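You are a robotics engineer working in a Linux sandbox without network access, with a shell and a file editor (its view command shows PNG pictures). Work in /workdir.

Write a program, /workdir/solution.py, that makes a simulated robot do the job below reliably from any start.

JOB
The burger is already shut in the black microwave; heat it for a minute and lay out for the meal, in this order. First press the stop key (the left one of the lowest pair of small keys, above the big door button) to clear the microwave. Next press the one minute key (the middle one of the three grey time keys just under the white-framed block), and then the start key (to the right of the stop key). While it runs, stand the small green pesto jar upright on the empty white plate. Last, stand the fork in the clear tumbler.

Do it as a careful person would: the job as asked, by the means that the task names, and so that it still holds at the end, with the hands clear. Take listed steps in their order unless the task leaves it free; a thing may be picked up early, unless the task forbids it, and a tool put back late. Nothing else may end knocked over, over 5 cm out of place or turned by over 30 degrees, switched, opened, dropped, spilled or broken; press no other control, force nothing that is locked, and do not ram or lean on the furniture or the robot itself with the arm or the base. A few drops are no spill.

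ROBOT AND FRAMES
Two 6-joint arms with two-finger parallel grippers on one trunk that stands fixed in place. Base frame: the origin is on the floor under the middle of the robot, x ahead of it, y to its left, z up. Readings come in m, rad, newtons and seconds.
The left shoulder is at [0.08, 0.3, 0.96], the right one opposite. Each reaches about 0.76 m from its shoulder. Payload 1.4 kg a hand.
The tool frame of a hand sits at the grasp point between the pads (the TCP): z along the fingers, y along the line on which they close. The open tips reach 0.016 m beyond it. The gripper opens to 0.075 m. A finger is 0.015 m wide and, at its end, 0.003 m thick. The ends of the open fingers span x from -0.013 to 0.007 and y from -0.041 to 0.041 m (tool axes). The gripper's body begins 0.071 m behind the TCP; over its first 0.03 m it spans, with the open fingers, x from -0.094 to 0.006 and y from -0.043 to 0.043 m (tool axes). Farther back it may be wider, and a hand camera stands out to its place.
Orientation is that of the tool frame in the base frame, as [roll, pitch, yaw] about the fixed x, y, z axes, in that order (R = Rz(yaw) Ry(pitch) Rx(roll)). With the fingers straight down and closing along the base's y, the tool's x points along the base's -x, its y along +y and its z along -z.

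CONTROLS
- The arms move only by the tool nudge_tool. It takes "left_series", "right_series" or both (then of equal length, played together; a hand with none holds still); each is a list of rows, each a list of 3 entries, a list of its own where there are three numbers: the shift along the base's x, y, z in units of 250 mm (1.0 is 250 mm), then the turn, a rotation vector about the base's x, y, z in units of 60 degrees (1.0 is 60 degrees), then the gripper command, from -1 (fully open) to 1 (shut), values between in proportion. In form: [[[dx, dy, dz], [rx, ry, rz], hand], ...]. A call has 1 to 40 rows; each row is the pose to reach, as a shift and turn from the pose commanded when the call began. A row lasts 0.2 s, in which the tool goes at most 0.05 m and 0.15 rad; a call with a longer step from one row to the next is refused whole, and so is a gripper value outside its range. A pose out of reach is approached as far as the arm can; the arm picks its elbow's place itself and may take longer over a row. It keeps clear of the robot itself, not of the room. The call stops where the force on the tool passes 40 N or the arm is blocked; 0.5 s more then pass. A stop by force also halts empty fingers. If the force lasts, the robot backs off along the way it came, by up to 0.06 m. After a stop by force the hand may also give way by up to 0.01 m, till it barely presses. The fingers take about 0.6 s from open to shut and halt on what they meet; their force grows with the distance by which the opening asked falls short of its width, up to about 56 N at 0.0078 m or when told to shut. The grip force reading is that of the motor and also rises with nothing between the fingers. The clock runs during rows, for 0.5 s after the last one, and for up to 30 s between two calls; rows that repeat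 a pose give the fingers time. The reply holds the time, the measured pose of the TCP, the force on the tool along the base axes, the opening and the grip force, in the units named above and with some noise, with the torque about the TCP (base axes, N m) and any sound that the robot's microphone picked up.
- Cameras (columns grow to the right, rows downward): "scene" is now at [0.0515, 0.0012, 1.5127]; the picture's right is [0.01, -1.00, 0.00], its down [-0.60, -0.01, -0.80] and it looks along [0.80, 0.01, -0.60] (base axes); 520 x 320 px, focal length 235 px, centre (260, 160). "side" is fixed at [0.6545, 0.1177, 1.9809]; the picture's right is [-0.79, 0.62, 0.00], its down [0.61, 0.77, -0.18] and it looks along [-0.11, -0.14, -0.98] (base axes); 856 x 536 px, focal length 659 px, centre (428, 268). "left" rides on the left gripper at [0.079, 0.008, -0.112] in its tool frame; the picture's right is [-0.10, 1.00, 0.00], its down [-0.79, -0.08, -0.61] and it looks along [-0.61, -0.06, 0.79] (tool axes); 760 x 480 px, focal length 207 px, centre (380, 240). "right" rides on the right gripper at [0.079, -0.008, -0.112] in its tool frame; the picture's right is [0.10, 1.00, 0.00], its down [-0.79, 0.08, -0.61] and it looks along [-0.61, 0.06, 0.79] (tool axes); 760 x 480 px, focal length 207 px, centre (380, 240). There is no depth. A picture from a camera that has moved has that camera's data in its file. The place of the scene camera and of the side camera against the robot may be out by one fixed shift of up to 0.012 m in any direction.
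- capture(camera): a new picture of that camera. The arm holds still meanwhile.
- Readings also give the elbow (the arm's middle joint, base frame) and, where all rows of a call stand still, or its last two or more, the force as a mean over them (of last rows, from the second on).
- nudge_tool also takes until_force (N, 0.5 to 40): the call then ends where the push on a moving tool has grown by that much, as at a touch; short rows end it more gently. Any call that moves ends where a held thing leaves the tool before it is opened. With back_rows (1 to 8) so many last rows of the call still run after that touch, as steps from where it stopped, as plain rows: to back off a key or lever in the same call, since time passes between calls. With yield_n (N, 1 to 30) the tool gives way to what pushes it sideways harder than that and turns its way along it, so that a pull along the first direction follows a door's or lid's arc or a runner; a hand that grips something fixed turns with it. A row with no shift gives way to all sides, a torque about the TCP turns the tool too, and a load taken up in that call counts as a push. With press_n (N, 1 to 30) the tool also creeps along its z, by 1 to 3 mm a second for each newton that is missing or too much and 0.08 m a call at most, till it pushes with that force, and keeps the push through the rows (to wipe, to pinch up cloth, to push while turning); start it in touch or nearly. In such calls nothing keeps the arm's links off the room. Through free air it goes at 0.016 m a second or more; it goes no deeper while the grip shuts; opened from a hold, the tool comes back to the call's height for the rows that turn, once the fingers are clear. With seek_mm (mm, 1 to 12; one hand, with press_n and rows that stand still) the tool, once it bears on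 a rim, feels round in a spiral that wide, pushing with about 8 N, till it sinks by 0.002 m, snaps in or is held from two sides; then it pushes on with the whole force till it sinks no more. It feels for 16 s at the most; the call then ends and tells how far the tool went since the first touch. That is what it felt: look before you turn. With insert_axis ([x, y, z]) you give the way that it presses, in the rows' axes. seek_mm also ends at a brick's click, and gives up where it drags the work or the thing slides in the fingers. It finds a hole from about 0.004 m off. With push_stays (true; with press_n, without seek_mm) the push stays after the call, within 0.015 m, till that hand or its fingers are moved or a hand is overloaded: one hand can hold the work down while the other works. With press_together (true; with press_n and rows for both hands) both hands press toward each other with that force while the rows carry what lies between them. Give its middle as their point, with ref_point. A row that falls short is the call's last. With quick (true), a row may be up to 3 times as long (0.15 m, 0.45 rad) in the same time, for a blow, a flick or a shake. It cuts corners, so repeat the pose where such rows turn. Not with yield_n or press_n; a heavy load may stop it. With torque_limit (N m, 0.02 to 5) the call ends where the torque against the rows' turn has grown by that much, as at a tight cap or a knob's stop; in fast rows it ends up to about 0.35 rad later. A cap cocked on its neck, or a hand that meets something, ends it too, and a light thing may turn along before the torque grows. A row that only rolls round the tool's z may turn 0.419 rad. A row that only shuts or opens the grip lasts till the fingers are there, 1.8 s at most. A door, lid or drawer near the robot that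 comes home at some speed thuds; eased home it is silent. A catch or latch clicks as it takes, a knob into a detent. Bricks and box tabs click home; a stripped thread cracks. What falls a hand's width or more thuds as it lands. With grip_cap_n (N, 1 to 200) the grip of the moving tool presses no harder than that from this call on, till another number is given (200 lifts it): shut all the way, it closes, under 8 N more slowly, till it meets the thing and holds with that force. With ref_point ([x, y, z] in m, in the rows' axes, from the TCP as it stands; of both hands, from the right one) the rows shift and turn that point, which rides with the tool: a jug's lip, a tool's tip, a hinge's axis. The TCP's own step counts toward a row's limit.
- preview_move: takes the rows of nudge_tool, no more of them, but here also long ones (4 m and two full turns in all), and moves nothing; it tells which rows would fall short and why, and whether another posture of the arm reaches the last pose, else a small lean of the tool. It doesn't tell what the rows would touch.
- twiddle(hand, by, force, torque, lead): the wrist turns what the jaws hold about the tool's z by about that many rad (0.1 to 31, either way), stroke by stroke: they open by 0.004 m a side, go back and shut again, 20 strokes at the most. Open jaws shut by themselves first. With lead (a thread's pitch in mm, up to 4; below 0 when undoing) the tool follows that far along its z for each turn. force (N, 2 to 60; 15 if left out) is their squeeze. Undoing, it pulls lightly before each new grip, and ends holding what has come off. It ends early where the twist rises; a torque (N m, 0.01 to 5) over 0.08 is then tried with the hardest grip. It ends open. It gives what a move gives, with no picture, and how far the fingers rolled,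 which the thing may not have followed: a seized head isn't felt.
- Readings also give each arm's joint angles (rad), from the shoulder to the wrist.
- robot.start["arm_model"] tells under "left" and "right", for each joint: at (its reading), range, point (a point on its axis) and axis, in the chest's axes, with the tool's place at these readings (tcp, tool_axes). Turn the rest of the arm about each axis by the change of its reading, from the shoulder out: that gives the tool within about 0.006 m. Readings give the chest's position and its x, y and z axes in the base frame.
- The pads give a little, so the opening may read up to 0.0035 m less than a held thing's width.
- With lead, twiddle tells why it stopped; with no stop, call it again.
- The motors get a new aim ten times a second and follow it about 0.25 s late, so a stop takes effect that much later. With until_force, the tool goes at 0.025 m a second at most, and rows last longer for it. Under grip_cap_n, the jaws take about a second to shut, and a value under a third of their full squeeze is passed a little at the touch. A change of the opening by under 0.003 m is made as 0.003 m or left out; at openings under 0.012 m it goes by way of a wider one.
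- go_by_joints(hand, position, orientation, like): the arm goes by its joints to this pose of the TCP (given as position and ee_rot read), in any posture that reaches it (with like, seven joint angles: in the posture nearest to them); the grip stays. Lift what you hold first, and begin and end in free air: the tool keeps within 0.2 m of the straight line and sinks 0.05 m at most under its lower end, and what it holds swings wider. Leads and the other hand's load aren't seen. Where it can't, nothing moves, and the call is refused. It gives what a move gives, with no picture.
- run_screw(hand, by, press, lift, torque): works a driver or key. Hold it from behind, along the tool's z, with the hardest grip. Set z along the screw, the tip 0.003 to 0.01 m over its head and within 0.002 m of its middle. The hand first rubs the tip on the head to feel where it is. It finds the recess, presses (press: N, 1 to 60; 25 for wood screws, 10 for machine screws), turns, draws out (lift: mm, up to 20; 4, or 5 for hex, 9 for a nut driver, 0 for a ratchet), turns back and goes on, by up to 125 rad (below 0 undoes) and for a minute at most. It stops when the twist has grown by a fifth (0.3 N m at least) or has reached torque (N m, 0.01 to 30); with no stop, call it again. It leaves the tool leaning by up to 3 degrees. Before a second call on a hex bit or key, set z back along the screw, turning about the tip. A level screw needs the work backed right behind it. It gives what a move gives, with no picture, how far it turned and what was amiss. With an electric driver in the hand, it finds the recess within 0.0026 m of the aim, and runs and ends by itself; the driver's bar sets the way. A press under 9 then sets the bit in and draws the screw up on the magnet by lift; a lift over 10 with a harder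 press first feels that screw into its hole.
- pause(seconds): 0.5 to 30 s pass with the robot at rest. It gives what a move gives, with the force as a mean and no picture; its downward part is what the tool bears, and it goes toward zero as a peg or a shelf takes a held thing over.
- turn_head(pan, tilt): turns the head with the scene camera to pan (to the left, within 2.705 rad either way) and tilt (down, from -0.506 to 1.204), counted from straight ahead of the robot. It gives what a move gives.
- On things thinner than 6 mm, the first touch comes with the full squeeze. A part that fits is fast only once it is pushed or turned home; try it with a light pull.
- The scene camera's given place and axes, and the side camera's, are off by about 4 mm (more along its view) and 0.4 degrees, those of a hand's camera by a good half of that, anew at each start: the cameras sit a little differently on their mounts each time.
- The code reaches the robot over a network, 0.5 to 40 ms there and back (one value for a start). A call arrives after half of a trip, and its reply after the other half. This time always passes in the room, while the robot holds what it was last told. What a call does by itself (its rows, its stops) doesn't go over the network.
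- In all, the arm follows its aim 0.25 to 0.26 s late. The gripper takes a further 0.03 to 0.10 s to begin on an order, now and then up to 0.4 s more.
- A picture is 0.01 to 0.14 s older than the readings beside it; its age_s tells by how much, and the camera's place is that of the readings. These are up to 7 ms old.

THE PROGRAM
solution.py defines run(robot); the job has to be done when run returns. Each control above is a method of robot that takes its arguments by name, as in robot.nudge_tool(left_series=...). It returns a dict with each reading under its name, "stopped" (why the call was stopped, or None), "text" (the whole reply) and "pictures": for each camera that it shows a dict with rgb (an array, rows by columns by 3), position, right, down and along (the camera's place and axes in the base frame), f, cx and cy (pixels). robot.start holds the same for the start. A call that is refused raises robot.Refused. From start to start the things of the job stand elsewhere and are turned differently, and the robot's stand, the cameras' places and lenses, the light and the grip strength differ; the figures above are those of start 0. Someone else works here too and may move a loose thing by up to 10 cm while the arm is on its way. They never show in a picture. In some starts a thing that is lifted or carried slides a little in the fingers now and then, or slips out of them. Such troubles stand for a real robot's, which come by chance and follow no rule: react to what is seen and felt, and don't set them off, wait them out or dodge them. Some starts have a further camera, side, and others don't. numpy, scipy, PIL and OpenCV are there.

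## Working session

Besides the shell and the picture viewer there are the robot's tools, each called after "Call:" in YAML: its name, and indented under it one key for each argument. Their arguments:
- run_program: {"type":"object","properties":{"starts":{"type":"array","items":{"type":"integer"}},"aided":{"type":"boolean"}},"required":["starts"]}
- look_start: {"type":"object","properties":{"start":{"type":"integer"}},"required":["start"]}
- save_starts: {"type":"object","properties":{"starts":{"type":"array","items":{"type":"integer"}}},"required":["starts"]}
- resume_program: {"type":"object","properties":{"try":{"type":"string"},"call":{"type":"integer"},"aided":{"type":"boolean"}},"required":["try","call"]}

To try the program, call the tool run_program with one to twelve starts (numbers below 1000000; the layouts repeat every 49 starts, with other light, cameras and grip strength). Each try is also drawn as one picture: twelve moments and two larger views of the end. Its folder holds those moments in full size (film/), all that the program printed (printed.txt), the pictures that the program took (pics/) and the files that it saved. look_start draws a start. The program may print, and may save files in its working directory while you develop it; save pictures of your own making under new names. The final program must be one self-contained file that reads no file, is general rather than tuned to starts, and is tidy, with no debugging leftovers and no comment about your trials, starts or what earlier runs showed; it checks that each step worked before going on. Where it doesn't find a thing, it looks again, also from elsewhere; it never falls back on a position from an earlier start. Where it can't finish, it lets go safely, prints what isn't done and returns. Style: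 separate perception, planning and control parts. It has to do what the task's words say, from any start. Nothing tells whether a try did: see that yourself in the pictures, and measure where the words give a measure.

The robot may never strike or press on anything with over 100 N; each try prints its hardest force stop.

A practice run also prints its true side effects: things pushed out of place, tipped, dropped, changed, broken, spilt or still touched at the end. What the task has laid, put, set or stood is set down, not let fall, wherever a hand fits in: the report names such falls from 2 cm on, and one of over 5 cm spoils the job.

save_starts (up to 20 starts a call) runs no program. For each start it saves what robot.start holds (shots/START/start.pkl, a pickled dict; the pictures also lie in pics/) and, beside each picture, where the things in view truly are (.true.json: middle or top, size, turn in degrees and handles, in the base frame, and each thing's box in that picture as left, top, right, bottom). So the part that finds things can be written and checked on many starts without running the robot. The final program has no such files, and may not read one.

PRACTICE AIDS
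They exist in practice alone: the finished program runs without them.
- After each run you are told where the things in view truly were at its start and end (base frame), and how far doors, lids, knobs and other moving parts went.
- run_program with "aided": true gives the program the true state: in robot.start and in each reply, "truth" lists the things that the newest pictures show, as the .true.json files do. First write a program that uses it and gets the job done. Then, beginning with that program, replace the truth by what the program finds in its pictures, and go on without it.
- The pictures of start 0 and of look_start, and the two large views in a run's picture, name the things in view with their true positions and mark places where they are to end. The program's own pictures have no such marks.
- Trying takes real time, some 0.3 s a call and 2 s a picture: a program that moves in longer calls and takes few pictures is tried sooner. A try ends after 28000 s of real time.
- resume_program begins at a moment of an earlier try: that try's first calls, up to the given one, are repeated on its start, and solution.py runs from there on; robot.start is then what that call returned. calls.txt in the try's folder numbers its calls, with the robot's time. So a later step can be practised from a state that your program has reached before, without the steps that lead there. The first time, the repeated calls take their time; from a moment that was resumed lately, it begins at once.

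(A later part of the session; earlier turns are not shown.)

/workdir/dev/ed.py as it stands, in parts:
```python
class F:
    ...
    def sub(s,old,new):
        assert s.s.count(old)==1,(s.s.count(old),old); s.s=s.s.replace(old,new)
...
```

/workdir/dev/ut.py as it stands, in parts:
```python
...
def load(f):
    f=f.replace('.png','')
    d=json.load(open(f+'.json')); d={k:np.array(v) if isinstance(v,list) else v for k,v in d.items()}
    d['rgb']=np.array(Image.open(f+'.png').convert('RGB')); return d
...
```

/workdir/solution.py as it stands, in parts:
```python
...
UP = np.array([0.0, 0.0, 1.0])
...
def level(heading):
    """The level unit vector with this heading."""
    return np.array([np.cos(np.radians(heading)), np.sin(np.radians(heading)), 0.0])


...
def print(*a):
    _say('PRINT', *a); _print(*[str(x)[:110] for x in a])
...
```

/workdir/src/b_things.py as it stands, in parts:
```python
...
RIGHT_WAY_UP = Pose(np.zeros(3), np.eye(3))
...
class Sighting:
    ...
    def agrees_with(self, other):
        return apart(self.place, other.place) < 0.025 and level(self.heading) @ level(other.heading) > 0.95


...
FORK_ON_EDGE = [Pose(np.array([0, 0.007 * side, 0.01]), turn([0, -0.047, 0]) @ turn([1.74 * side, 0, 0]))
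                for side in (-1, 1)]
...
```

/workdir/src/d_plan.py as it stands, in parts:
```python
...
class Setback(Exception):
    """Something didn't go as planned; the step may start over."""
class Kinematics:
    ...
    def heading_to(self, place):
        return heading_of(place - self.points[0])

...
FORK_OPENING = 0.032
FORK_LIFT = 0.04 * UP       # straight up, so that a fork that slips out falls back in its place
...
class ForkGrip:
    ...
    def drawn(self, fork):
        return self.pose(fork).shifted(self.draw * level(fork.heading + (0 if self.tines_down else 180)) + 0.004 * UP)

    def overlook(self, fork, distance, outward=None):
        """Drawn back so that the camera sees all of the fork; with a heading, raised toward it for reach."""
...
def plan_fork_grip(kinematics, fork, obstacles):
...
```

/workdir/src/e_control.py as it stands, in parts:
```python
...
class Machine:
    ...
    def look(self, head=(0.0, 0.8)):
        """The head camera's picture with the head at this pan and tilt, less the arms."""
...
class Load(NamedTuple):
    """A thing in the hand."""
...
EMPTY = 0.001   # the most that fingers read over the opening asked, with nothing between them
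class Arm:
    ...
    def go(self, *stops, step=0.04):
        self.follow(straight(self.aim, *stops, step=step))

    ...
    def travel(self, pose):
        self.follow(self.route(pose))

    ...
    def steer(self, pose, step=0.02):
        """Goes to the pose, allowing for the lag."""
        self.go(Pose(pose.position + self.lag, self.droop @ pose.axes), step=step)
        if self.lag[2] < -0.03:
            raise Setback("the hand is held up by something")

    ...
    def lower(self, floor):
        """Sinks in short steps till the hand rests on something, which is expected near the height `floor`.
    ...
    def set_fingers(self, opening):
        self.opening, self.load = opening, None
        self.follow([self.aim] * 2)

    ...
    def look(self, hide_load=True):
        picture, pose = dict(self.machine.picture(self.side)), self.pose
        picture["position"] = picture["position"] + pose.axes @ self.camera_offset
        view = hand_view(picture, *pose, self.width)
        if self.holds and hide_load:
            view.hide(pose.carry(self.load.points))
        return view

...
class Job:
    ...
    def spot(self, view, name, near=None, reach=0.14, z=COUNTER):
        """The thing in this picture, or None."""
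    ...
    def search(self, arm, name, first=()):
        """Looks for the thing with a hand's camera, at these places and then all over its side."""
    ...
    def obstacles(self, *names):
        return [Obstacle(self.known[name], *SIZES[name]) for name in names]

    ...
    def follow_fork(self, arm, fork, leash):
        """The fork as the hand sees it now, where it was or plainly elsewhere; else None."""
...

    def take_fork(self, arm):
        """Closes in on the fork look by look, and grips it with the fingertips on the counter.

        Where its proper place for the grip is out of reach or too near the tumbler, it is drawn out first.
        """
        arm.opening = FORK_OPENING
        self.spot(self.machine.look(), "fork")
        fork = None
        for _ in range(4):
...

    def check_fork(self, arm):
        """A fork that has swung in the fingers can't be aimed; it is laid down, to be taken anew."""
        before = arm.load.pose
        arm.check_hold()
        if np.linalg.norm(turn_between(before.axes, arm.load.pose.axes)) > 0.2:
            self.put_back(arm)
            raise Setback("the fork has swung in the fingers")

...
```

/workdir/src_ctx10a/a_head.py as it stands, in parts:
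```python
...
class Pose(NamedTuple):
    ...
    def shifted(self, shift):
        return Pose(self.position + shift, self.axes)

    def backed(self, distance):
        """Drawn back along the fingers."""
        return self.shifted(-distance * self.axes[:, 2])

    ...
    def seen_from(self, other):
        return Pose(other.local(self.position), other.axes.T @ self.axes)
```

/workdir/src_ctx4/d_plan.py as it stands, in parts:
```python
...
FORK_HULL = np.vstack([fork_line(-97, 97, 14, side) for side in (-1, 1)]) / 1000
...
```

```bash
cd /workdir; cut -c1-180 runs/043_start201042/log.txt | grep -v "find_fork left fork 0.[345]" | sed -n '9,75p'
```

```text
   #8 find_fork scene fork 0.61 (553 296 900) h173 err(2 -17) 4
78.9 search/travel L n10 d(273.7 -283.4 -16.4) p(432.8 294.2 1137.7) F(-7 2 -7) w32 lag4
   #9 find_fork left fork 0.77 (560 309 896) h167 err(9 -4) -2
   #9 plan_fork_grip ForkGrip(tines_down=True, tilt=25, lean=0, draw=0)
82.5 take_fork/travel L n5 d(83.6 16.4 -126.9) p(515.6 310.9 1017.1) F(-3 -0 0) w32 lag10
   #10 track_fork left fork 0.78 (555 308 893) h167 err(4 -5) -2
   #10 find_fork left fork 0.67 (555 306 890) h166 err(4 -7) -3
   #10 track_fork left fork 0.78 (555 307 893) h167 err(4 -6) -2
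87.1 take_fork/steer L n4 d(25.3 0.7 -69.3) p(540.9 311.7 942.6) F(-11 -0 -2) w32 lag5
   TRUE fork (635 294 911) yaw 170.0 tilt 0 [0.9, 0.922]
   #11 track_fork left fork 0.45 (554 311 898) h341 err(-81 17) 171
   #11 track_fork left fork 0.45 (548 314 898) h340 err(-87 20) 170
92.0 search/travel L n7 d(-102.9 -7.1 196.2) p(438.7 306.3 1133.0) F(3 2 1) w32 lag-1
   #12 find_fork left fork 0.63 (658 281 898) h167 err(23 -13) -3
94.3 search/travel L n2 d(59.6 -20.4 -24.4) p(499.4 286.3 1112.8) F(8 0 6) w32 lag4
   #13 find_fork left fork 0.74 (646 286 897) h167 err(11 -8) -3
   #13 plan_fork_grip ForkGrip(tines_down=True, tilt=35, lean=5, draw=0.045)
98.7 take_fork/travel L n5 d(46.6 28.4 -116.9) p(546.1 313.2 1001.5) F(3 -1 3) w32 lag9
   #14 track_fork left fork 0.78 (652 290 890) h166 err(17 -4) -4
   #14 track_fork left fork 0.63 (758 264 894) h165 err(123 -30) -5
103.0 take_fork/steer L n5 d(60.3 -7.2 -53.3) p(603.4 308.3 944.4) F(-9 -0 -2) w32 lag5
   #15 track_fork left fork 0.78 (641 293 891) h167 err(6 -1) -3
   #15 track_fork left fork 0.46 (679 330 900) h190 err(44 36) 20
106.9 take_fork/steer L n2 d(9.7 -7.2 -22.2) p(612.0 302.1 921.9) F(-11 -1 -1) w32 lag5
   #16 track_fork left fork 0.76 (640 292 892) h167 err(5 -2) -3
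   #16 track_fork left fork 0.69 (753 119 898) h320 err(118 -175) 150
110.2 take_fork/steer L n1 d(5.9 -3.2 -7.4) p(619.5 298.7 915.5) F(-5 0 -1) w32 lag6
111.0 take_fork/lower L n1 d(0.0 0.0 -6.0) p(621.6 298.4 913.2) F(1 1 1) w32 lag10
111.8 take_fork/lower L n1 d(0.0 0.0 -6.0) p(621.4 298.1 910.9) F(4 1 5) w32 lag13
112.5 take_fork/lower L n1 d(0.0 0.0 -6.0) p(621.3 298.1 910.6) F(5 2 7) w32 lag19
113.7 grip/set_fingers L n2 d(0.0 0.0 0.0) p(625.0 299.8 910.2) F(2 1 4) w7 lag19
   TRUE fork (638 298 911) yaw 170.0 tilt 2 [0.9, 0.922]
115.0 stand_fork/take_fork L n4 d(-41.3 9.5 17.3) p(588.9 304.9 911.3) F(7 -0 0) w7 lag3 in(-11 -1 8) tilt1/p53
116.2 take_fork/set_fingers L n2 d(0.0 0.0 0.0) p(584.9 301.3 911.2) F(4 -1 -0) w32 lag3
117.1 stand_fork/take_fork L n2 d(-27.2 9.8 40.8) p(555.3 313.4 951.4) F(7 1 1) w32 lag2
118.8 search/travel L n5 d(-66.3 -26.8 159.7) p(488.8 289.2 1108.9) F(-2 1 -3) w32 lag-0
   #17 find_fork left fork 0.76 (604 299 895) h167 err(2 -2) -2
121.8 search/travel L n1 d(-22.6 9.7 13.0) p(462.2 296.2 1126.9) F(-6 -1 -7) w32 lag5
   #18 find_fork left fork 0.72 (600 305 897) h167 err(-2 4) -2
   #18 plan_fork_grip ForkGrip(tines_down=True, tilt=30, lean=0, draw=0)
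126.4 take_fork/travel L n5 d(85.3 12.8 -121.4) p(548.4 309.5 1010.4) F(0 0 2) w32 lag10
   #19 track_fork left fork 0.83 (602 302 899) h167 err(0 1) -2
   #19 track_fork left fork 0.61 (676 199 898) h328E err(74 -102) 159
131.9 take_fork/steer L n4 d(39.8 -4.2 -59.5) p(586.0 307.5 946.0) F(-12 1 -4) w32 lag5
   #20 track_fork left fork 0.86 (602 299 893) h167 err(0 -2) -2
   #20 find_fork left fork 0.64 (604 299 894) h167 err(2 -2) -2
   #20 track_fork left fork 0.87 (602 299 893) h167 err(0 -2) -2
137.4 take_fork/steer L n3 d(33.6 -12.5 -20.2) p(622.7 296.3 930.1) F(-4 0 -1) w32 lag9
   #21 track_fork left fork 0.86 (602 301 893) h167 err(0 -0) -2
   #21 track_fork left fork 0.62 (653 202 901) h143E err(51 -99) -26
142.4 take_fork/steer L n1 d(2.1 -0.7 -13.1) p(624.5 294.8 918.2) F(-4 0 1) w32 lag10
143.2 take_fork/lower L n1 d(0.0 0.0 -6.0) p(625.5 294.7 913.6) F(0 0 2) w32 lag12
143.9 take_fork/lower L n1 d(0.0 0.0 -6.0) p(625.6 294.7 911.0) F(6 1 5) w32 lag15
144.7 take_fork/lower L n1 d(0.0 0.0 -6.0) p(625.4 294.7 910.6) F(5 1 7) w32 lag21
145.9 grip/set_fingers L n2 d(0.0 0.0 0.0) p(626.4 296.4 910.6) F(-0 1 4) w8 lag21
147.2 stand_fork/take_fork L n4 d(5.5 -0.4 56.6) p(624.5 295.5 942.0) F(-0 0 -1) w8 lag-5 in(-1 3 -27) tilt2/p61
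149.0 place_fork/travel L n6 d(-87.2 14.5 168.4) p(543.2 305.6 1121.8) F(-0 -1 0) w8 lag7 in(40 -2 -2) tilt13/p44
   TRUE fork (510 305 1094) yaw 180.0 tilt 12 [1.064, 1.124]
   #23 find_round left tumbler 0.43 (595 209 908) err(5 -1)
152.0 stand_fork/place_fork L n6 d(112.5 -110.1 30.8) p(653.0 199.6 1151.1) F(-2 1 1) w8 lag5 in(8 -2 -20) tilt59/p0
153.5 settle/steer L n2 d(2.9 -1.0 -23.3) p(656.8 198.7 1128.5) F(-1 0 2) w8 lag6 in(9 -2 -20) tilt59/p0
   #25 find_round scene tumbler 0.34 (594 192 900) err(4 -18)
154.8 place_fork/steer L n3 d(-0.9 -0.1 -47.7) p(656.2 198.5 1080.2) F(0 0 2) w8 lag5 in(8 -2 -19) tilt59/p-0
155.8 place_fork/steer L n2 d(-22.6 3.1 -30.4) p(636.5 201.5 1035.0) F(6 0 -2) w8 lag-9 in(8 -2 -19) tilt58/p1
156.5 set_down/lower L n1 d(0.0 0.0 -6.0) p(635.6 201.8 1034.4) F(4 2 1) w8 lag-4 in(8 -2 -19) tilt58/p1
157.4 set_down/lower L n1 d(0.0 0.0 -6.0) p(634.8 201.7 1034.6) F(4 -0 1) w8 lag2 in(8 -2 -20) tilt59/p0
   TRUE tumbler (586 209 946) yaw -89.0 tilt 0 [0.9, 0.992]
```

```bash
cd /workdir; python - <<'EOF'
s=open('src/e_control.py').read()
a=s.index('    def take_fork(self, arm):'); b=s.index('    def check_fork(self, arm):')
s=s[:a]+'''    def reach_fork(self, arm):
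        """Closes in on the fork look by look; returns it as last seen, and the grip that the hand is ready for."""
        arm.opening, fork = FORK_OPENING, None
        for _ in range(4):
            fork = fork or self.search(arm, "fork", [self.known["fork"]] if "fork" in self.known else [])
            if not fork:
                break
            grip = plan_fork_grip(arm.kinematics, fork, self.obstacles("tumbler", "jar", "plate"))
            arm.travel(grip.overlook(fork, 0.12, arm.kinematics.heading_to(fork.place)))
            for leash, distance in ((0.01, 0.055), (0.006, 0.022), (0.002, 0.012)):
                before, fork = fork, self.follow_fork(arm, fork, leash)
                if not fork or not fork.agrees_with(before):
                    break
                arm.steer(grip.overlook(fork, distance) if distance > 0.03 else grip.pose(fork).backed(distance))
            else:
                return fork, grip
        raise Setback("the fork is not to be seen")

    def take_fork(self, arm):
        """Grips the fork with the fingertips on the counter; if it lies far off or crowded, it is drawn out first."""
        self.spot(self.machine.look(), "fork")
        for _ in range(3):
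            fork, grip = self.reach_fork(arm)
            pose = grip.pose(fork)
            self.fork_rests = [RIGHT_WAY_UP, *FORK_ON_EDGE]
            arm.lower(pose.position[2])
            arm.grip(Load(fork.pose.seen_from(pose), FORK_HULL, find_held_fork, pose, fork.place[2]), 0.0, EMPTY, 0.02)
            if not grip.draw:
                return arm.go(pose.shifted(FORK_LIFT), step=0.015)
            arm.go(grip.drawn(fork), step=0.015)
            arm.set_fingers(FORK_OPENING)
            arm.go(arm.aim.backed(0.05))
        raise Setback("the fork does not come to lie where it can be taken")

'''+s[b:]
open('src/e_control.py','w').write(s)
EOF
sed -n '/^class ForkGrip/,/^def tumbler_overlook/p' src/d_plan.py
```

```text
class ForkGrip:
    """A way to take the fork; the end on the camera's side will go down into the tumbler."""
    tines_down: bool
    tilt: float     # of the fingers, along the fork and away from its lower end
    lean: float     # of the fingers, across the fork
    draw: float     # if not 0, it is taken this much nearer to that end, and only to draw it to a better place

    @property
    def along(self):
        return self.draw - 0.033 if self.tines_down else 0.007 - self.draw

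    def pose(self, fork):
        """With the fingertips on the counter."""
        low_end = level(fork.heading + (0 if self.tines_down else 180))
        upright = np.c_[low_end, np.cross(-UP, low_end), -UP]
        axes = upright @ Rotation.from_euler("XY", [self.lean, -self.tilt], degrees=True).as_matrix()
        spot = fork.pose.carry(np.array([self.along, 0, 0.007]))
        return Pose(spot - (FINGERTIP - 0.007 / -axes[2, 2]) * axes[:, 2], axes)

    def drawn(self, fork):
        return self.pose(fork).shifted(self.draw * level(fork.heading + (0 if self.tines_down else 180)) + 0.004 * UP)

    def overlook(self, fork, distance, outward=None):
        """Drawn back so that the camera sees all of the fork; with a heading, raised toward it for reach."""
        pose = self.pose(fork)
        if outward is not None:
            pose = Pose(pose.position, turn(np.radians(12) * level(outward - 90)) @ pose.axes)
        pose = pose.backed(distance)
        x, _, z = pose.local(fork.pose.carry(FORK_HULL)).T
        return pose.shifted(max(0.0, (x - 0.2 * z - 0.09).max()) * pose.axes[:, 0])


def plan_fork_grip(kinematics, fork, obstacles):
    choices, outward = [], kinematics.heading_to(fork.place)
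    for tines_down, tilt, lean, draw in product((True, False), range(-10, 36, 5), range(-30, 31, 5), (0, 0.045)):
        grip = ForkGrip(tines_down, tilt, lean, draw)
        poses = [grip.pose(fork), grip.drawn(fork).backed(0.04),
                 grip.overlook(fork, 0.055), grip.overlook(fork, 0.12, outward)]
        cost = abs(tilt) + 1.5 * abs(lean) + 5 * (not tines_down) + 1000 * draw
        choices.append((cost + crowding(swept(poses, FORK_OPENING), obstacles), poses, grip))
    return cheapest(kinematics, choices, "the fork")


def tumbler_overlook(kinematics, tumbler, aside):
```

```bash
cd /workdir; cat > /tmp/e.py <<'EOF'
from ed import F
with F('src/d_plan.py') as f:
    f.sub('''    def pose(self, fork):
        """With the fingertips on the counter."""
        low_end = level(fork.heading + (0 if self.tines_down else 180))
        upright = np.c_[low_end, np.cross(-UP, low_end), -UP]
''','''    def low_end(self, fork):
        return level(fork.heading + (0 if self.tines_down else 180))

    def pose(self, fork):
        """With the fingertips on the counter."""
        upright = np.c_[self.low_end(fork), np.cross(-UP, self.low_end(fork)), -UP]
''')
    f.sub('''shifted(self.draw * level(fork.heading + (0 if self.tines_down else 180)) + 0.004 * UP)''','''shifted(self.draw * self.low_end(fork) + 0.004 * UP)''')
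EOF
PYTHONPATH=dev python /tmp/e.py; python build.py final; python dev/lint.py 120; cp solution.py final_v4.py; cp -r src src_ctx10b; python -c "
for s in range(201047,201096): print(s, s%49, end=' | ')"
```

```text
unused arg plate_shape distance
1707 lines; >120: 0 >130: 0 >140: 0
['print(f"Setback: {setback}.")', 'print(f"Not done: {\', \'.join(list(steps)[index:])} ({trouble}).")', 'print("Done.")']
201047 0 | 201048 1 | 201049 2 | 201050 3 | 201051 4 | 201052 5 | 201053 6 | 201054 7 | 201055 8 | 201056 9 | 201057 10 | 201058 11 | 201059 12 | 201060 13 | 201061 14 | 201062 15 | 201063 16 | 201064 17 | 201065 18 | 201066 19 | 201067 20 | 201068 21 | 201069 22 | 201070 23 | 201071 24 | 201072 25 | 201073 26 | 201074 27 | 201075 28 | 201076 29 | 201077 30 | 201078 31 | 201079 32 | 201080 33 | 201081 34 | 201082 35 | 201083 36 | 201084 37 | 201085 38 | 201086 39 | 201087 40 | 201088 41 | 201089 42 | 201090 43 | 201091 44 | 201092 45 | 201093 46 | 201094 47 | 201095 48 | 
```

Call:
run_program:
  starts: [201047,201048,201050,201053,201059,201066,201068,201074,201087,201088,201091,201094]

```text
start 201047: the program ran to its end; ended at 166 s after 170 calls; force stops 0; side effects: none; picture: runs/044_start201047/film.png
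truly, at the start (base frame, m): stop key middle [0.804, -0.289, 0.976], slid to -0.0 (shut 0.0, open 0.001); one min key middle [0.798, -0.309, 1.046], slid to -0.0 (shut 0.0, open 0.001); start key middle [0.793, -0.327, 0.977], slid to -0.0 (shut 0.0, open 0.001); green pesto jar middle [0.568, -0.17, 0.943], turned 44.0 degrees; side plate middle [0.533, 0.007, 0.91], turned 175.0 degrees; fork middle [0.523, 0.346, 0.911], turned 0.0 degrees; tumbler middle [0.546, 0.201, 0.946], turned -136.0 degrees; lid middle [0.568, -0.17, 0.983], turned 44.0 degrees; top drawer middle [0.592, 0.467, 0.779], slid to 0.0 (shut 0.0, open 0.475); right cupboard door middle [0.394, -0.135, 0.51], turned to 0.0 degrees (shut 0.0, open 108.0); second drawer middle [0.592, 0.467, 0.635], slid to 0.0 (shut 0.0, open 0.475); pasta bag middle [0.714, -0.409, 0.962], turned -180.0 degrees
truly, at the end (base frame, m): stop key middle [0.804, -0.289, 0.976], slid to -0.0 (shut 0.0, open 0.001); one min key middle [0.798, -0.309, 1.046], slid to -0.0 (shut 0.0, open 0.001); start key middle [0.793, -0.327, 0.977], slid to -0.0 (shut 0.0, open 0.001); green pesto jar middle [0.536, 0.007, 0.949], turned 67.0 degrees; side plate middle [0.533, 0.007, 0.91], turned 175.0 degrees; fork middle [0.576, 0.196, 0.988], turned -10.0 degrees; tumbler middle [0.546, 0.201, 0.946], turned -136.0 degrees
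truly, parts that move: stop key slides from 0 (shut) to 1 (open) mm: -0 at the start, -0 to -0 on the way, -0 at the end; one min key slides from 0 (shut) to 1 (open) mm: -0 at the start, -0 to -0 on the way, -0 at the end; start key slides from 0 (shut) to 1 (open) mm: -0 at the start, -0 to -0 on the way, -0 at the end; top drawer slides from 0 (shut) to 475 (open) mm: 0 at the start, 0 to 0 on the way, 0 at the end; right cupboard door turns from 0 (shut) to 108 (open) degrees: 0 at the start, 0 to 0 on the way, 0 at the end; second drawer slides from 0 (shut) to 475 (open) mm: 0 at the start, 0 to 0 on the way, 0 at the end; thaw by weight key slides from 0 (shut) to 1 (open) mm: -0 at the start, -0 to -0 on the way, -0 at the end; pizza key slides from 0 (shut) to 1 (open) mm: -0 at the start, -0 to -0 on the way, -0 at the end
Done.

start 201048: the program ran to its end; ended at 119 s after 121 calls; force stops 0; side effects: none; picture: runs/044_start201048/film.png
truly, at the start (base frame, m): green pesto jar middle [0.505, -0.189, 0.943], turned 100.0 degrees; side plate middle [0.49, -0.005, 0.91], turned -94.0 degrees; fork middle [0.579, 0.196, 0.911], turned -165.0 degrees; tumbler middle [0.497, 0.311, 0.946], turned 93.0 degrees; lid middle [0.505, -0.189, 0.983], turned 100.0 degrees; top drawer middle [0.592, 0.467, 0.779], slid to 0.0 (shut 0.0, open 0.475); second drawer middle [0.592, 0.467, 0.635], slid to 0.0 (shut 0.0, open 0.475); right cupboard door middle [0.394, -0.135, 0.51], turned to 0.0 degrees (shut 0.0, open 108.0); pasta bag middle [0.714, -0.409, 0.962], turned -180.0 degrees
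truly, at the end (base frame, m): stop key middle [0.804, -0.289, 0.976], slid to -0.0 (shut 0.0, open 0.001); one min key middle [0.798, -0.309, 1.046], slid to -0.0 (shut 0.0, open 0.001); green pesto jar middle [0.476, -0.012, 0.949], turned 116.0 degrees; side plate middle [0.49, -0.005, 0.91], turned -94.0 degrees; fork middle [0.519, 0.31, 0.99], turned -173.0 degrees; tumbler middle [0.488, 0.306, 0.946], turned 90.0 degrees; lid middle [0.476, -0.012, 0.989], turned 116.0 degrees
truly, parts that move: top drawer slides from 0 (shut) to 475 (open) mm: 0 at the start, 0 to 0 on the way, 0 at the end; second drawer slides from 0 (shut) to 475 (open) mm: 0 at the start, 0 to 0 on the way, 0 at the end; right cupboard door turns from 0 (shut) to 108 (open) degrees: 0 at the start, 0 to 0 on the way, 0 at the end; stop key slides from 0 (shut) to 1 (open) mm: -0 at the start, -0 to -0 on the way, -0 at the end; one min key slides from 0 (shut) to 1 (open) mm: -0 at the start, -0 to -0 on the way, -0 at the end; thaw by weight key slides from 0 (shut) to 1 (open) mm: -0 at the start, -0 to -0 on the way, -0 at the end; pizza key slides from 0 (shut) to 1 (open) mm: -0 at the start, -0 to -0 on the way, -0 at the end; baked potato key slides from 0 (shut) to 1 (open) mm: -0 at the start, -0 to -0 on the way, -0 at the end
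Done.

start 201050: the program ran to its end; ended at 149 s after 139 calls; force stops 0; side effects: none; picture: runs/044_start201050/film.png
truly, at the start (base frame, m): stop key middle [0.804, -0.339, 0.976], slid to -0.0 (shut 0.0, open 0.001); one min key middle [0.798, -0.359, 1.046], slid to -0.0 (shut 0.0, open 0.001); start key middle [0.793, -0.377, 0.977], slid to -0.0 (shut 0.0, open 0.001); green pesto jar middle [0.415, -0.231, 0.943], turned 31.0 degrees; side plate middle [0.461, -0.024, 0.91], turned -176.0 degrees; fork middle [0.445, 0.298, 0.911], turned -132.0 degrees; tumbler middle [0.609, 0.206, 0.946], turned -84.0 degrees; lid middle [0.415, -0.231, 0.983], turned 30.0 degrees; top drawer middle [0.592, 0.417, 0.779], slid to 0.0 (shut 0.0, open 0.475); second drawer middle [0.592, 0.417, 0.635], slid to 0.0 (shut 0.0, open 0.475); right cupboard door middle [0.394, -0.185, 0.51], turned to 0.0 degrees (shut 0.0, open 108.0); pasta bag middle [0.714, -0.459, 0.962], turned -180.0 degrees
truly, at the end (base frame, m): stop key middle [0.804, -0.339, 0.976], slid to -0.0 (shut 0.0, open 0.001); one min key middle [0.798, -0.359, 1.046], slid to -0.0 (shut 0.0, open 0.001); start key middle [0.793, -0.377, 0.977], slid to -0.0 (shut 0.0, open 0.001); green pesto jar middle [0.461, -0.02, 0.949], turned 48.0 degrees; side plate middle [0.461, -0.024, 0.91], turned -176.0 degrees; fork middle [0.638, 0.201, 0.988], turned -10.0 degrees; tumbler middle [0.609, 0.206, 0.946], turned -84.0 degrees; lid middle [0.461, -0.02, 0.989], turned 48.0 degrees
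truly, parts that move: stop key slides from 0 (shut) to 1 (open) mm: -0 at the start, -0 to -0 on the way, -0 at the end; one min key slides from 0 (shut) to 1 (open) mm: -0 at the start, -0 to -0 on the way, -0 at the end; start key slides from 0 (shut) to 1 (open) mm: -0 at the start, -0 to -0 on the way, -0 at the end; top drawer slides from 0 (shut) to 475 (open) mm: 0 at the start, 0 to 0 on the way, 0 at the end; second drawer slides from 0 (shut) to 475 (open) mm: 0 at the start, 0 to 0 on the way, 0 at the end; right cupboard door turns from 0 (shut) to 108 (open) degrees: 0 at the start, 0 to 0 on the way, 0 at the end; thaw by weight key slides from 0 (shut) to 1 (open) mm: -0 at the start, -0 to -0 on the way, -0 at the end; pizza key slides from 0 (shut) to 1 (open) mm: -0 at the start, -0 to -0 on the way, -0 at the end
Done.

start 201053: the program ran to its end; ended at 121 s after 122 calls; force stops 0; side effects: none; picture: runs/044_start201053/film.png
truly, at the start (base frame, m): green pesto jar middle [0.431, -0.316, 0.943], turned -122.0 degrees; side plate middle [0.493, -0.098, 0.91], turned 101.0 degrees; fork middle [0.415, 0.197, 0.911], turned 116.0 degrees; tumbler middle [0.538, 0.214, 0.946], turned 38.0 degrees; lid middle [0.431, -0.316, 0.983], turned -122.0 degrees; top drawer middle [0.592, 0.367, 0.779], slid to 0.0 (shut 0.0, open 0.475); second drawer middle [0.592, 0.367, 0.635], slid to 0.0 (shut 0.0, open 0.475); right cupboard door middle [0.394, -0.235, 0.51], turned to 0.0 degrees (shut 0.0, open 108.0)
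truly, at the end (base frame, m): stop key middle [0.804, -0.389, 0.976], slid to -0.0 (shut 0.0, open 0.001); one min key middle [0.798, -0.409, 1.046], slid to -0.0 (shut 0.0, open 0.001); start key middle [0.793, -0.427, 0.977], slid to -0.0 (shut 0.0, open 0.001); green pesto jar middle [0.503, -0.092, 0.949], turned -95.0 degrees; side plate middle [0.493, -0.098, 0.91], turned 100.0 degrees; fork middle [0.572, 0.213, 0.99], turned 177.0 degrees; tumbler middle [0.541, 0.215, 0.946], turned 40.0 degrees; lid middle [0.503, -0.092, 0.989], turned -95.0 degrees
truly, parts that move: top drawer slides from 0 (shut) to 475 (open) mm: 0 at the start, 0 to 0 on the way, 0 at the end; second drawer slides from 0 (shut) to 475 (open) mm: 0 at the start, 0 to 0 on the way, 0 at the end; right cupboard door turns from 0 (shut) to 108 (open) degrees: 0 at the start, 0 to 0 on the way, 0 at the end; stop key slides from 0 (shut) to 1 (open) mm: -0 at the start, -0 to -0 on the way, -0 at the end; one min key slides from 0 (shut) to 1 (open) mm: -0 at the start, -0 to -0 on the way, -0 at the end; start key slides from 0 (shut) to 1 (open) mm: -0 at the start, -0 to -0 on the way, -0 at the end; thaw by weight key slides from 0 (shut) to 1 (open) mm: -0 at the start, -0 to -0 on the way, -0 at the end; pizza key slides from 0 (shut) to 1 (open) mm: -0 at the start, -0 to -0 on the way, -0 at the end
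Done.

start 201059: the program ran to its end; ended at 153 s after 149 calls; force stops 0; side effects: none; picture: runs/044_start201059/film.png
truly, at the start (base frame, m): stop key middle [0.804, -0.289, 0.976], slid to -0.0 (shut 0.0, open 0.001); one min key middle [0.798, -0.309, 1.046], slid to -0.0 (shut 0.0, open 0.001); start key middle [0.793, -0.327, 0.977], slid to -0.0 (shut 0.0, open 0.001); green pesto jar middle [0.589, -0.247, 0.943], turned 98.0 degrees; side plate middle [0.547, 0.031, 0.91], turned -19.0 degrees; fork middle [0.501, 0.301, 0.911], turned 81.0 degrees; tumbler middle [0.603, 0.234, 0.946], turned 92.0 degrees; lid middle [0.589, -0.247, 0.983], turned 98.0 degrees; top drawer middle [0.592, 0.467, 0.779], slid to 0.0 (shut 0.0, open 0.475); second drawer middle [0.592, 0.467, 0.635], slid to 0.0 (shut 0.0, open 0.475); right cupboard door middle [0.394, -0.135, 0.51], turned to 0.0 degrees (shut 0.0, open 108.0); pasta bag middle [0.714, -0.409, 0.962], turned -180.0 degrees
truly, at the end (base frame, m): stop key middle [0.804, -0.289, 0.976], slid to -0.0 (shut 0.0, open 0.001); one min key middle [0.798, -0.309, 1.046], slid to -0.0 (shut 0.0, open 0.001); start key middle [0.793, -0.327, 0.977], slid to -0.0 (shut 0.0, open 0.001); green pesto jar middle [0.545, 0.026, 0.949], turned 119.0 degrees; side plate middle [0.547, 0.031, 0.91], turned -19.0 degrees; fork middle [0.637, 0.23, 0.99], turned 171.0 degrees; tumbler middle [0.606, 0.235, 0.946], turned 93.0 degrees
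truly, parts that move: stop key slides from 0 (shut) to 1 (open) mm: -0 at the start, -0 to -0 on the way, -0 at the end; one min key slides from 0 (shut) to 1 (open) mm: -0 at the start, -0 to -0 on the way, -0 at the end; start key slides from 0 (shut) to 1 (open) mm: -0 at the start, -0 to -0 on the way, -0 at the end; top drawer slides from 0 (shut) to 475 (open) mm: 0 at the start, 0 to 0 on the way, 0 at the end; second drawer slides from 0 (shut) to 475 (open) mm: 0 at the start, 0 to 0 on the way, 0 at the end; right cupboard door turns from 0 (shut) to 108 (open) degrees: 0 at the start, 0 to 0 on the way, 0 at the end; thaw by weight key slides from 0 (shut) to 1 (open) mm: -0 at the start, -0 to -0 on the way, -0 at the end; pizza key slides from 0 (shut) to 1 (open) mm: -0 at the start, -0 to -0 on the way, -0 at the end
Done.

start 201066: the program ran to its end; ended at 126 s after 122 calls; force stops 0; side effects: none; picture: runs/044_start201066/film.png
truly, at the start (base frame, m): stop key middle [0.804, -0.289, 0.976], slid to -0.0 (shut 0.0, open 0.001); one min key middle [0.798, -0.309, 1.046], slid to -0.0 (shut 0.0, open 0.001); start key middle [0.793, -0.327, 0.977], slid to -0.0 (shut 0.0, open 0.001); green pesto jar middle [0.537, -0.274, 0.943], turned 83.0 degrees; side plate middle [0.594, -0.11, 0.91], turned -87.0 degrees; fork middle [0.465, 0.323, 0.911], turned 86.0 degrees; tumbler middle [0.555, 0.203, 0.946], turned -36.0 degrees; lid middle [0.537, -0.274, 0.983], turned 83.0 degrees; top drawer middle [0.592, 0.467, 0.779], slid to 0.0 (shut 0.0, open 0.475); second drawer middle [0.592, 0.467, 0.635], slid to 0.0 (shut 0.0, open 0.475); right cupboard door middle [0.394, -0.135, 0.51], turned to 0.0 degrees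 (shut 0.0, open 108.0); pasta bag middle [0.714, -0.409, 0.962], turned -180.0 degrees
truly, at the end (base frame, m): stop key middle [0.804, -0.289, 0.976], slid to -0.0 (shut 0.0, open 0.001); one min key middle [0.798, -0.309, 1.046], slid to -0.0 (shut 0.0, open 0.001); start key middle [0.793, -0.327, 0.977], slid to -0.0 (shut 0.0, open 0.001); green pesto jar middle [0.599, -0.11, 0.949], turned 101.0 degrees; side plate middle [0.594, -0.11, 0.91], turned -87.0 degrees; fork middle [0.584, 0.197, 0.988], turned -12.0 degrees; tumbler middle [0.555, 0.203, 0.946], turned -36.0 degrees; lid middle [0.599, -0.11, 0.989], turned 101.0 degrees; microwave wall switch middle [0.716, -0.439, 1.046], turned to 10.0 degrees (shut -10.0, open 10.0)
truly, parts that move: stop key slides from 0 (shut) to 1 (open) mm: -0 at the start, -0 to -0 on the way, -0 at the end; one min key slides from 0 (shut) to 1 (open) mm: -0 at the start, -0 to -0 on the way, -0 at the end; start key slides from 0 (shut) to 1 (open) mm: -0 at the start, -0 to -0 on the way, -0 at the end; top drawer slides from 0 (shut) to 475 (open) mm: 0 at the start, 0 to 0 on the way, 0 at the end; second drawer slides from 0 (shut) to 475 (open) mm: 0 at the start, 0 to 0 on the way, 0 at the end; right cupboard door turns from 0 (shut) to 108 (open) degrees: 0 at the start, 0 to 0 on the way, 0 at the end; pizza key slides from 0 (shut) to 1 (open) mm: -0 at the start, -0 to -0 on the way, -0 at the end; ready meal key slides from 0 (shut) to 1 (open) mm: -0 at the start, -0 to -0 on the way, -0 at the end
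Done.

start 201068: the program ran to its end; ended at 157 s after 141 calls; force stops 0; side effects: none; picture: runs/044_start201068/film.png
truly, at the start (base frame, m): stop key middle [0.754, -0.289, 0.976], slid to -0.0 (shut 0.0, open 0.001); one min key middle [0.748, -0.309, 1.046], slid to -0.0 (shut 0.0, open 0.001); start key middle [0.743, -0.327, 0.977], slid to -0.0 (shut 0.0, open 0.001); green pesto jar middle [0.463, -0.228, 0.943], turned -45.0 degrees; side plate middle [0.457, 0.001, 0.91], turned 116.0 degrees; fork middle [0.477, 0.339, 0.911], turned -12.0 degrees; tumbler middle [0.54, 0.21, 0.946], turned -90.0 degrees; lid middle [0.463, -0.228, 0.983], turned -45.0 degrees; pasta bag middle [0.664, -0.409, 0.962], turned -180.0 degrees; microwave wall switch middle [0.666, -0.439, 1.046], turned to 10.0 degrees (shut -10.0, open 10.0); ten sec key middle [0.742, -0.329, 1.046], slid to -0.0 (shut 0.0, open 0.001); ready meal key middle [0.742, -0.329, 1.065], slid to -0.0 (shut 0.0, open 0.001); weight up key middle [0.744, -0.324, 1.012], slid to -0.0 (shut 0.0, open 0.001); time of day key middle [0.744, -0.324, 0.997], slid to -0.0 (shut 0.0, open 0.001); pizza key middle [0.742, -0.329, 1.081], slid to -0.0 (shut 0.0, open 0.001); cook power key middle [0.748, -0.309, 1.031], slid to -0.0 (shut 0.0, open 0.001)
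truly, at the end (base frame, m): stop key middle [0.754, -0.289, 0.976], slid to -0.0 (shut 0.0, open 0.001); one min key middle [0.748, -0.309, 1.046], slid to -0.0 (shut 0.0, open 0.001); start key middle [0.743, -0.327, 0.977], slid to -0.0 (shut 0.0, open 0.001); green pesto jar middle [0.456, -0.002, 0.949], turned -18.0 degrees; side plate middle [0.457, 0.001, 0.91], turned 116.0 degrees; fork middle [0.561, 0.199, 0.989], turned -3.0 degrees; tumbler middle [0.532, 0.206, 0.946], turned -92.0 degrees; microwave wall switch middle [0.666, -0.439, 1.046], turned to 10.0 degrees (shut -10.0, open 10.0); lid middle [0.456, -0.002, 0.989], turned -18.0 degrees
truly, parts that move: stop key slides from 0 (shut) to 1 (open) mm: -0 at the start, -0 to -0 on the way, -0 at the end; one min key slides from 0 (shut) to 1 (open) mm: -0 at the start, -0 to -0 on the way, -0 at the end; start key slides from 0 (shut) to 1 (open) mm: -0 at the start, -0 to -0 on the way, -0 at the end; microwave wall switch turns from -10 (shut) to 10 (open) degrees: 10 at the start, 10 to 10 on the way, 10 at the end; ten sec key slides from 0 (shut) to 1 (open) mm: -0 at the start, -0 to -0 on the way, -0 at the end; ready meal key slides from 0 (shut) to 1 (open) mm: -0 at the start, -0 to -0 on the way, -0 at the end; weight up key slides from 0 (shut) to 1 (open) mm: -0 at the start, -0 to -0 on the way, -0 at the end; time of day key slides from 0 (shut) to 1 (open) mm: -0 at the start, -0 to -0 on the way, -0 at the end
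Setback: a move was cut short: stopped in row 4 (left hand): the held thing left the tool; the commanded pose is now the measured one.
Done.

start 201074: the program ran to its end; ended at 119 s after 121 calls; force stops 0; side effects: none; picture: runs/044_start201074/film.png
truly, at the start (base frame, m): stop key middle [0.804, -0.289, 0.976], slid to -0.0 (shut 0.0, open 0.001); one min key middle [0.798, -0.309, 1.046], slid to -0.0 (shut 0.0, open 0.001); start key middle [0.793, -0.327, 0.977], slid to -0.0 (shut 0.0, open 0.001); green pesto jar middle [0.501, -0.237, 0.943], turned 100.0 degrees; side plate middle [0.483, -0.014, 0.91], turned 3.0 degrees; fork middle [0.494, 0.286, 0.911], turned -108.0 degrees; tumbler middle [0.597, 0.227, 0.946], turned -103.0 degrees; lid middle [0.501, -0.237, 0.983], turned 100.0 degrees; top drawer middle [0.592, 0.467, 0.779], slid to 0.0 (shut 0.0, open 0.475); second drawer middle [0.592, 0.467, 0.635], slid to 0.0 (shut 0.0, open 0.475); right cupboard door middle [0.394, -0.135, 0.51], turned to 0.0 degrees (shut 0.0, open 108.0); pasta bag middle [0.714, -0.409, 0.962], turned -180.0 degrees
truly, at the end (base frame, m): stop key middle [0.804, -0.289, 0.976], slid to -0.0 (shut 0.0, open 0.001); one min key middle [0.798, -0.309, 1.046], slid to -0.0 (shut 0.0, open 0.001); start key middle [0.793, -0.327, 0.977], slid to -0.0 (shut 0.0, open 0.001); green pesto jar middle [0.492, -0.008, 0.949], turned 127.0 degrees; side plate middle [0.483, -0.014, 0.91], turned 3.0 degrees; fork middle [0.628, 0.223, 0.99], turned 173.0 degrees; tumbler middle [0.597, 0.227, 0.946], turned -103.0 degrees; lid middle [0.492, -0.008, 0.989], turned 127.0 degrees
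truly, parts that move: stop key slides from 0 (shut) to 1 (open) mm: -0 at the start, -0 to -0 on the way, -0 at the end; one min key slides from 0 (shut) to 1 (open) mm: -0 at the start, -0 to -0 on the way, -0 at the end; start key slides from 0 (shut) to 1 (open) mm: -0 at the start, -0 to -0 on the way, -0 at the end; top drawer slides from 0 (shut) to 475 (open) mm: 0 at the start, 0 to 0 on the way, 0 at the end; second drawer slides from 0 (shut) to 475 (open) mm: 0 at the start, 0 to 0 on the way, 0 at the end; right cupboard door turns from 0 (shut) to 108 (open) degrees: 0 at the start, 0 to 0 on the way, 0 at the end; thaw by weight key slides from 0 (shut) to 1 (open) mm: -0 at the start, -0 to -0 on the way, -0 at the end; pizza key slides from 0 (shut) to 1 (open) mm: -0 at the start, -0 to -0 on the way, -0 at the end
Done.

start 201087: the program ran to its end; ended at 117 s after 116 calls; force stops 0; side effects: none; picture: runs/044_start201087/film.png
truly, at the start (base frame, m): stop key middle [0.804, -0.289, 0.976], slid to -0.0 (shut 0.0, open 0.001); one min key middle [0.798, -0.309, 1.046], slid to -0.0 (shut 0.0, open 0.001); start key middle [0.793, -0.327, 0.977], slid to -0.0 (shut 0.0, open 0.001); green pesto jar middle [0.586, -0.152, 0.943], turned -165.0 degrees; side plate middle [0.57, 0.03, 0.91], turned -90.0 degrees; fork middle [0.517, 0.335, 0.911], turned 156.0 degrees; tumbler middle [0.482, 0.2, 0.946], turned -66.0 degrees; lid middle [0.586, -0.152, 0.983], turned -166.0 degrees; top drawer middle [0.592, 0.467, 0.779], slid to 0.0 (shut 0.0, open 0.475); second drawer middle [0.592, 0.467, 0.635], slid to 0.0 (shut 0.0, open 0.475); right cupboard door middle [0.394, -0.135, 0.51], turned to 0.0 degrees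 (shut 0.0, open 108.0); pasta bag middle [0.714, -0.409, 0.962], turned -180.0 degrees
truly, at the end (base frame, m): stop key middle [0.804, -0.289, 0.976], slid to -0.0 (shut 0.0, open 0.001); one min key middle [0.798, -0.309, 1.046], slid to -0.0 (shut 0.0, open 0.001); start key middle [0.793, -0.327, 0.977], slid to -0.0 (shut 0.0, open 0.001); green pesto jar middle [0.57, 0.031, 0.949], turned -147.0 degrees; side plate middle [0.57, 0.03, 0.91], turned -90.0 degrees; fork middle [0.513, 0.194, 0.99], turned 170.0 degrees; tumbler middle [0.482, 0.2, 0.946], turned -66.0 degrees
truly, parts that move: stop key slides from 0 (shut) to 1 (open) mm: -0 at the start, -0 to -0 on the way, -0 at the end; one min key slides from 0 (shut) to 1 (open) mm: -0 at the start, -0 to -0 on the way, -0 at the end; start key slides from 0 (shut) to 1 (open) mm: -0 at the start, -0 to -0 on the way, -0 at the end; top drawer slides from 0 (shut) to 475 (open) mm: 0 at the start, 0 to 0 on the way, 0 at the end; second drawer slides from 0 (shut) to 475 (open) mm: 0 at the start, 0 to 0 on the way, 0 at the end; right cupboard door turns from 0 (shut) to 108 (open) degrees: 0 at the start, 0 to 0 on the way, 0 at the end; pizza key slides from 0 (shut) to 1 (open) mm: -0 at the start, -0 to -0 on the way, -0 at the end; thaw by weight key slides from 0 (shut) to 1 (open) mm: -0 at the start, -0 to -0 on the way, -0 at the end
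Done.

start 201088: the program ran to its end; ended at 119 s after 122 calls; force stops 0; side effects: none; picture: runs/044_start201088/film.png
truly, at the start (base frame, m): stop key middle [0.804, -0.289, 0.976], slid to -0.0 (shut 0.0, open 0.001); one min key middle [0.798, -0.309, 1.046], slid to -0.0 (shut 0.0, open 0.001); start key middle [0.793, -0.327, 0.977], slid to -0.0 (shut 0.0, open 0.001); green pesto jar middle [0.411, -0.229, 0.943], turned -33.0 degrees; side plate middle [0.526, 0.0, 0.91], turned 50.0 degrees; fork middle [0.513, 0.199, 0.911], turned -173.0 degrees; tumbler middle [0.559, 0.302, 0.946], turned 13.0 degrees; lid middle [0.411, -0.229, 0.983], turned -33.0 degrees; top drawer middle [0.592, 0.467, 0.779], slid to 0.0 (shut 0.0, open 0.475); second drawer middle [0.592, 0.467, 0.635], slid to 0.0 (shut 0.0, open 0.475); pasta bag middle [0.714, -0.409, 0.962], turned -180.0 degrees
truly, at the end (base frame, m): stop key middle [0.804, -0.289, 0.976], slid to -0.0 (shut 0.0, open 0.001); one min key middle [0.798, -0.309, 1.046], slid to -0.0 (shut 0.0, open 0.001); start key middle [0.793, -0.327, 0.977], slid to -0.0 (shut 0.0, open 0.001); green pesto jar middle [0.531, 0.003, 0.949], turned -11.0 degrees; side plate middle [0.526, 0.0, 0.91], turned 50.0 degrees; fork middle [0.592, 0.304, 0.99], turned -177.0 degrees; tumbler middle [0.561, 0.303, 0.946], turned 14.0 degrees
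truly, parts that move: stop key slides from 0 (shut) to 1 (open) mm: -0 at the start, -0 to -0 on the way, -0 at the end; one min key slides from 0 (shut) to 1 (open) mm: -0 at the start, -0 to -0 on the way, -0 at the end; start key slides from 0 (shut) to 1 (open) mm: -0 at the start, -0 to -0 on the way, -0 at the end; top drawer slides from 0 (shut) to 475 (open) mm: 0 at the start, 0 to 0 on the way, 0 at the end; second drawer slides from 0 (shut) to 475 (open) mm: 0 at the start, 0 to 0 on the way, 0 at the end; thaw by weight key slides from 0 (shut) to 1 (open) mm: -0 at the start, -0 to -0 on the way, -0 at the end; pizza key slides from 0 (shut) to 1 (open) mm: -0 at the start, -0 to -0 on the way, -0 at the end; ready meal key slides from 0 (shut) to 1 (open) mm: -0 at the start, -0 to -0 on the way, -0 at the end
Done.

start 201091: the program ran to its end; ended at 121 s after 120 calls; force stops 0; side effects: none; picture: runs/044_start201091/film.png
truly, at the start (base frame, m): stop key middle [0.804, -0.289, 0.976], slid to -0.0 (shut 0.0, open 0.001); one min key middle [0.798, -0.309, 1.046], slid to -0.0 (shut 0.0, open 0.001); start key middle [0.793, -0.327, 0.977], slid to -0.0 (shut 0.0, open 0.001); green pesto jar middle [0.51, -0.185, 0.943], turned -27.0 degrees; side plate middle [0.46, 0.041, 0.91], turned 170.0 degrees; fork middle [0.551, 0.313, 0.911], turned 169.0 degrees; tumbler middle [0.59, 0.21, 0.946], turned -90.0 degrees; lid middle [0.51, -0.185, 0.983], turned -28.0 degrees; top drawer middle [0.592, 0.467, 0.779], slid to 0.0 (shut 0.0, open 0.475); second drawer middle [0.592, 0.467, 0.635], slid to 0.0 (shut 0.0, open 0.475); right cupboard door middle [0.394, -0.135, 0.51], turned to 0.0 degrees (shut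 0.0, open 108.0); pasta bag middle [0.714, -0.409, 0.962], turned -180.0 degrees
truly, at the end (base frame, m): stop key middle [0.804, -0.289, 0.976], slid to -0.0 (shut 0.0, open 0.001); one min key middle [0.798, -0.309, 1.046], slid to -0.0 (shut 0.0, open 0.001); start key middle [0.793, -0.327, 0.977], slid to -0.0 (shut 0.0, open 0.001); green pesto jar middle [0.46, 0.049, 0.949], turned -1.0 degrees; side plate middle [0.46, 0.041, 0.91], turned 170.0 degrees; fork middle [0.614, 0.206, 0.99], turned 173.0 degrees; tumbler middle [0.583, 0.21, 0.946], turned -89.0 degrees
truly, parts that move: stop key slides from 0 (shut) to 1 (open) mm: -0 at the start, -0 to -0 on the way, -0 at the end; one min key slides from 0 (shut) to 1 (open) mm: -0 at the start, -0 to -0 on the way, -0 at the end; start key slides from 0 (shut) to 1 (open) mm: -0 at the start, -0 to -0 on the way, -0 at the end; top drawer slides from 0 (shut) to 475 (open) mm: 0 at the start, 0 to 0 on the way, 0 at the end; second drawer slides from 0 (shut) to 475 (open) mm: 0 at the start, 0 to 0 on the way, 0 at the end; right cupboard door turns from 0 (shut) to 108 (open) degrees: 0 at the start, 0 to 0 on the way, 0 at the end; thaw by weight key slides from 0 (shut) to 1 (open) mm: -0 at the start, -0 to -0 on the way, -0 at the end; pizza key slides from 0 (shut) to 1 (open) mm: -0 at the start, -0 to -0 on the way, -0 at the end
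Done.

start 201094: the program ran to its end; ended at 160 s after 163 calls; force stops 0; side effects: none; picture: runs/044_start201094/film.png
truly, at the start (base frame, m): stop key middle [0.804, -0.289, 0.976], slid to -0.0 (shut 0.0, open 0.001); one min key middle [0.798, -0.309, 1.046], slid to -0.0 (shut 0.0, open 0.001); start key middle [0.793, -0.327, 0.977], slid to -0.0 (shut 0.0, open 0.001); green pesto jar middle [0.585, -0.225, 0.943], turned -135.0 degrees; side plate middle [0.48, 0.013, 0.91], turned 11.0 degrees; fork middle [0.516, 0.315, 0.911], turned -15.0 degrees; tumbler middle [0.531, 0.209, 0.946], turned 106.0 degrees; lid middle [0.585, -0.225, 0.983], turned -135.0 degrees; top drawer middle [0.592, 0.467, 0.779], slid to 0.0 (shut 0.0, open 0.475); second drawer middle [0.592, 0.467, 0.635], slid to 0.0 (shut 0.0, open 0.475); right cupboard door middle [0.394, -0.135, 0.51], turned to 0.0 degrees (shut 0.0, open 108.0); pasta bag middle [0.714, -0.409, 0.962], turned -180.0 degrees
truly, at the end (base frame, m): stop key middle [0.804, -0.289, 0.976], slid to -0.0 (shut 0.0, open 0.001); one min key middle [0.798, -0.309, 1.046], slid to -0.0 (shut 0.0, open 0.001); start key middle [0.793, -0.327, 0.977], slid to -0.0 (shut 0.0, open 0.001); green pesto jar middle [0.484, 0.013, 0.949], turned -113.0 degrees; side plate middle [0.48, 0.013, 0.91], turned 11.0 degrees; fork middle [0.561, 0.208, 0.989], turned -8.0 degrees; tumbler middle [0.531, 0.209, 0.946], turned 106.0 degrees; lid middle [0.484, 0.013, 0.989], turned -113.0 degrees; microwave wall switch middle [0.716, -0.439, 1.046], turned to 10.0 degrees (shut -10.0, open 10.0)
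truly, parts that move: stop key slides from 0 (shut) to 1 (open) mm: -0 at the start, -0 to -0 on the way, -0 at the end; one min key slides from 0 (shut) to 1 (open) mm: -0 at the start, -0 to -0 on the way, -0 at the end; start key slides from 0 (shut) to 1 (open) mm: -0 at the start, -0 to -0 on the way, -0 at the end; top drawer slides from 0 (shut) to 475 (open) mm: 0 at the start, 0 to 0 on the way, 0 at the end; second drawer slides from 0 (shut) to 475 (open) mm: 0 at the start, 0 to 0 on the way, 0 at the end; right cupboard door turns from 0 (shut) to 108 (open) degrees: 0 at the start, 0 to 0 on the way, 0 at the end; microwave wall switch turns from -10 (shut) to 10 (open) degrees: 10 at the start, 10 to 10 on the way, 10 at the end; pizza key slides from 0 (shut) to 1 (open) mm: -0 at the start, -0 to -0 on the way, -0 at the end
Done.
```

```bash
cd /workdir; cat > dev/minute.py <<'EOF'
import sys,glob,json,re,cv2,numpy as np
rows=[]
for d in sorted(glob.glob('/workdir/runs/%03d_start*'%int(sys.argv[1]))):
    T=[float(l.split()[1]) for l in open(d+'/calls.txt') if 'capture' in l]
    P=[f for f in sorted(glob.glob(d+'/pics/*.png')) if '/000_' not in f]
    J=[json.load(open(f[:-4]+'.json')) for f in P]
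    keys=[i for i,(f,j) in enumerate(zip(P,J)) if 'right' in f[-10:] and abs(j['right'][2])>.7 and j['position'][0]>.55 and i>3]
    k=keys[-1]; s=next(i for i in range(k,len(P)-1) if 'scene' in P[i] and 'scene' in P[i+1])
    print(d[-6:],'%d=%d'%(len(T),len(P)),'started %.0f, jar down and arm parked +%.0f s'%(T[k],T[s]-T[k]),end=' | ')
    ims=[]
    im=cv2.imread(P[k]); ims.append(cv2.resize(np.rot90(im[40:440,:420],1).copy(),(150,150),interpolation=cv2.INTER_AREA))
    for i in (s,len(P)-1):
        im=cv2.imread(P[i]); ims.append(cv2.resize(im[0:260,140:420],(162,150),interpolation=cv2.INTER_AREA))
    im=np.hstack(ims); cv2.putText(im,d[-6:],(3,14),0,.45,(0,255,255),1); rows.append(im)
while len(rows)%3: rows.append(rows[0]*0)
cv2.imwrite('/workdir/m1.png',np.vstack([np.hstack(rows[i:i+3]) for i in range(0,len(rows),3)]))
EOF
python dev/minute.py 41; echo; echo; python dev/minute.py 44
```

```text
201000 52=52 started 32, jar down and arm parked +37 s | 201003 51=51 started 32, jar down and arm parked +34 s | 201007 54=54 started 31, jar down and arm parked +40 s | 201011 54=54 started 33, jar down and arm parked +43 s | 201013 53=53 started 34, jar down and arm parked +38 s | 201016 52=52 started 32, jar down and arm parked +37 s | 201020 51=51 started 32, jar down and arm parked +36 s | 201027 51=51 started 31, jar down and arm parked +35 s | 201034 72=72 started 68, jar down and arm parked +46 s | 201036 54=54 started 33, jar down and arm parked +39 s | 201038 51=51 started 32, jar down and arm parked +35 s | 201042 54=54 started 32, jar down and arm parked +38 s | 

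201047 70=70 started 73, jar down and arm parked +45 s | 201048 52=52 started 35, jar down and arm parked +37 s | 201050 57=57 started 36, jar down and arm parked +43 s | 201053 51=51 started 34, jar down and arm parked +38 s | 201059 63=63 started 70, jar down and arm parked +35 s | 201066 50=50 started 35, jar down and arm parked +37 s | 201068 57=57 started 34, jar down and arm parked +39 s | 201074 53=53 started 34, jar down and arm parked +37 s | 201087 51=51 started 34, jar down and arm parked +35 s | 201088 52=52 started 34, jar down and arm parked +40 s | 201091 51=51 started 34, jar down and arm parked +41 s | 201094 70=70 started 73, jar down and arm parked +44 s | 
```

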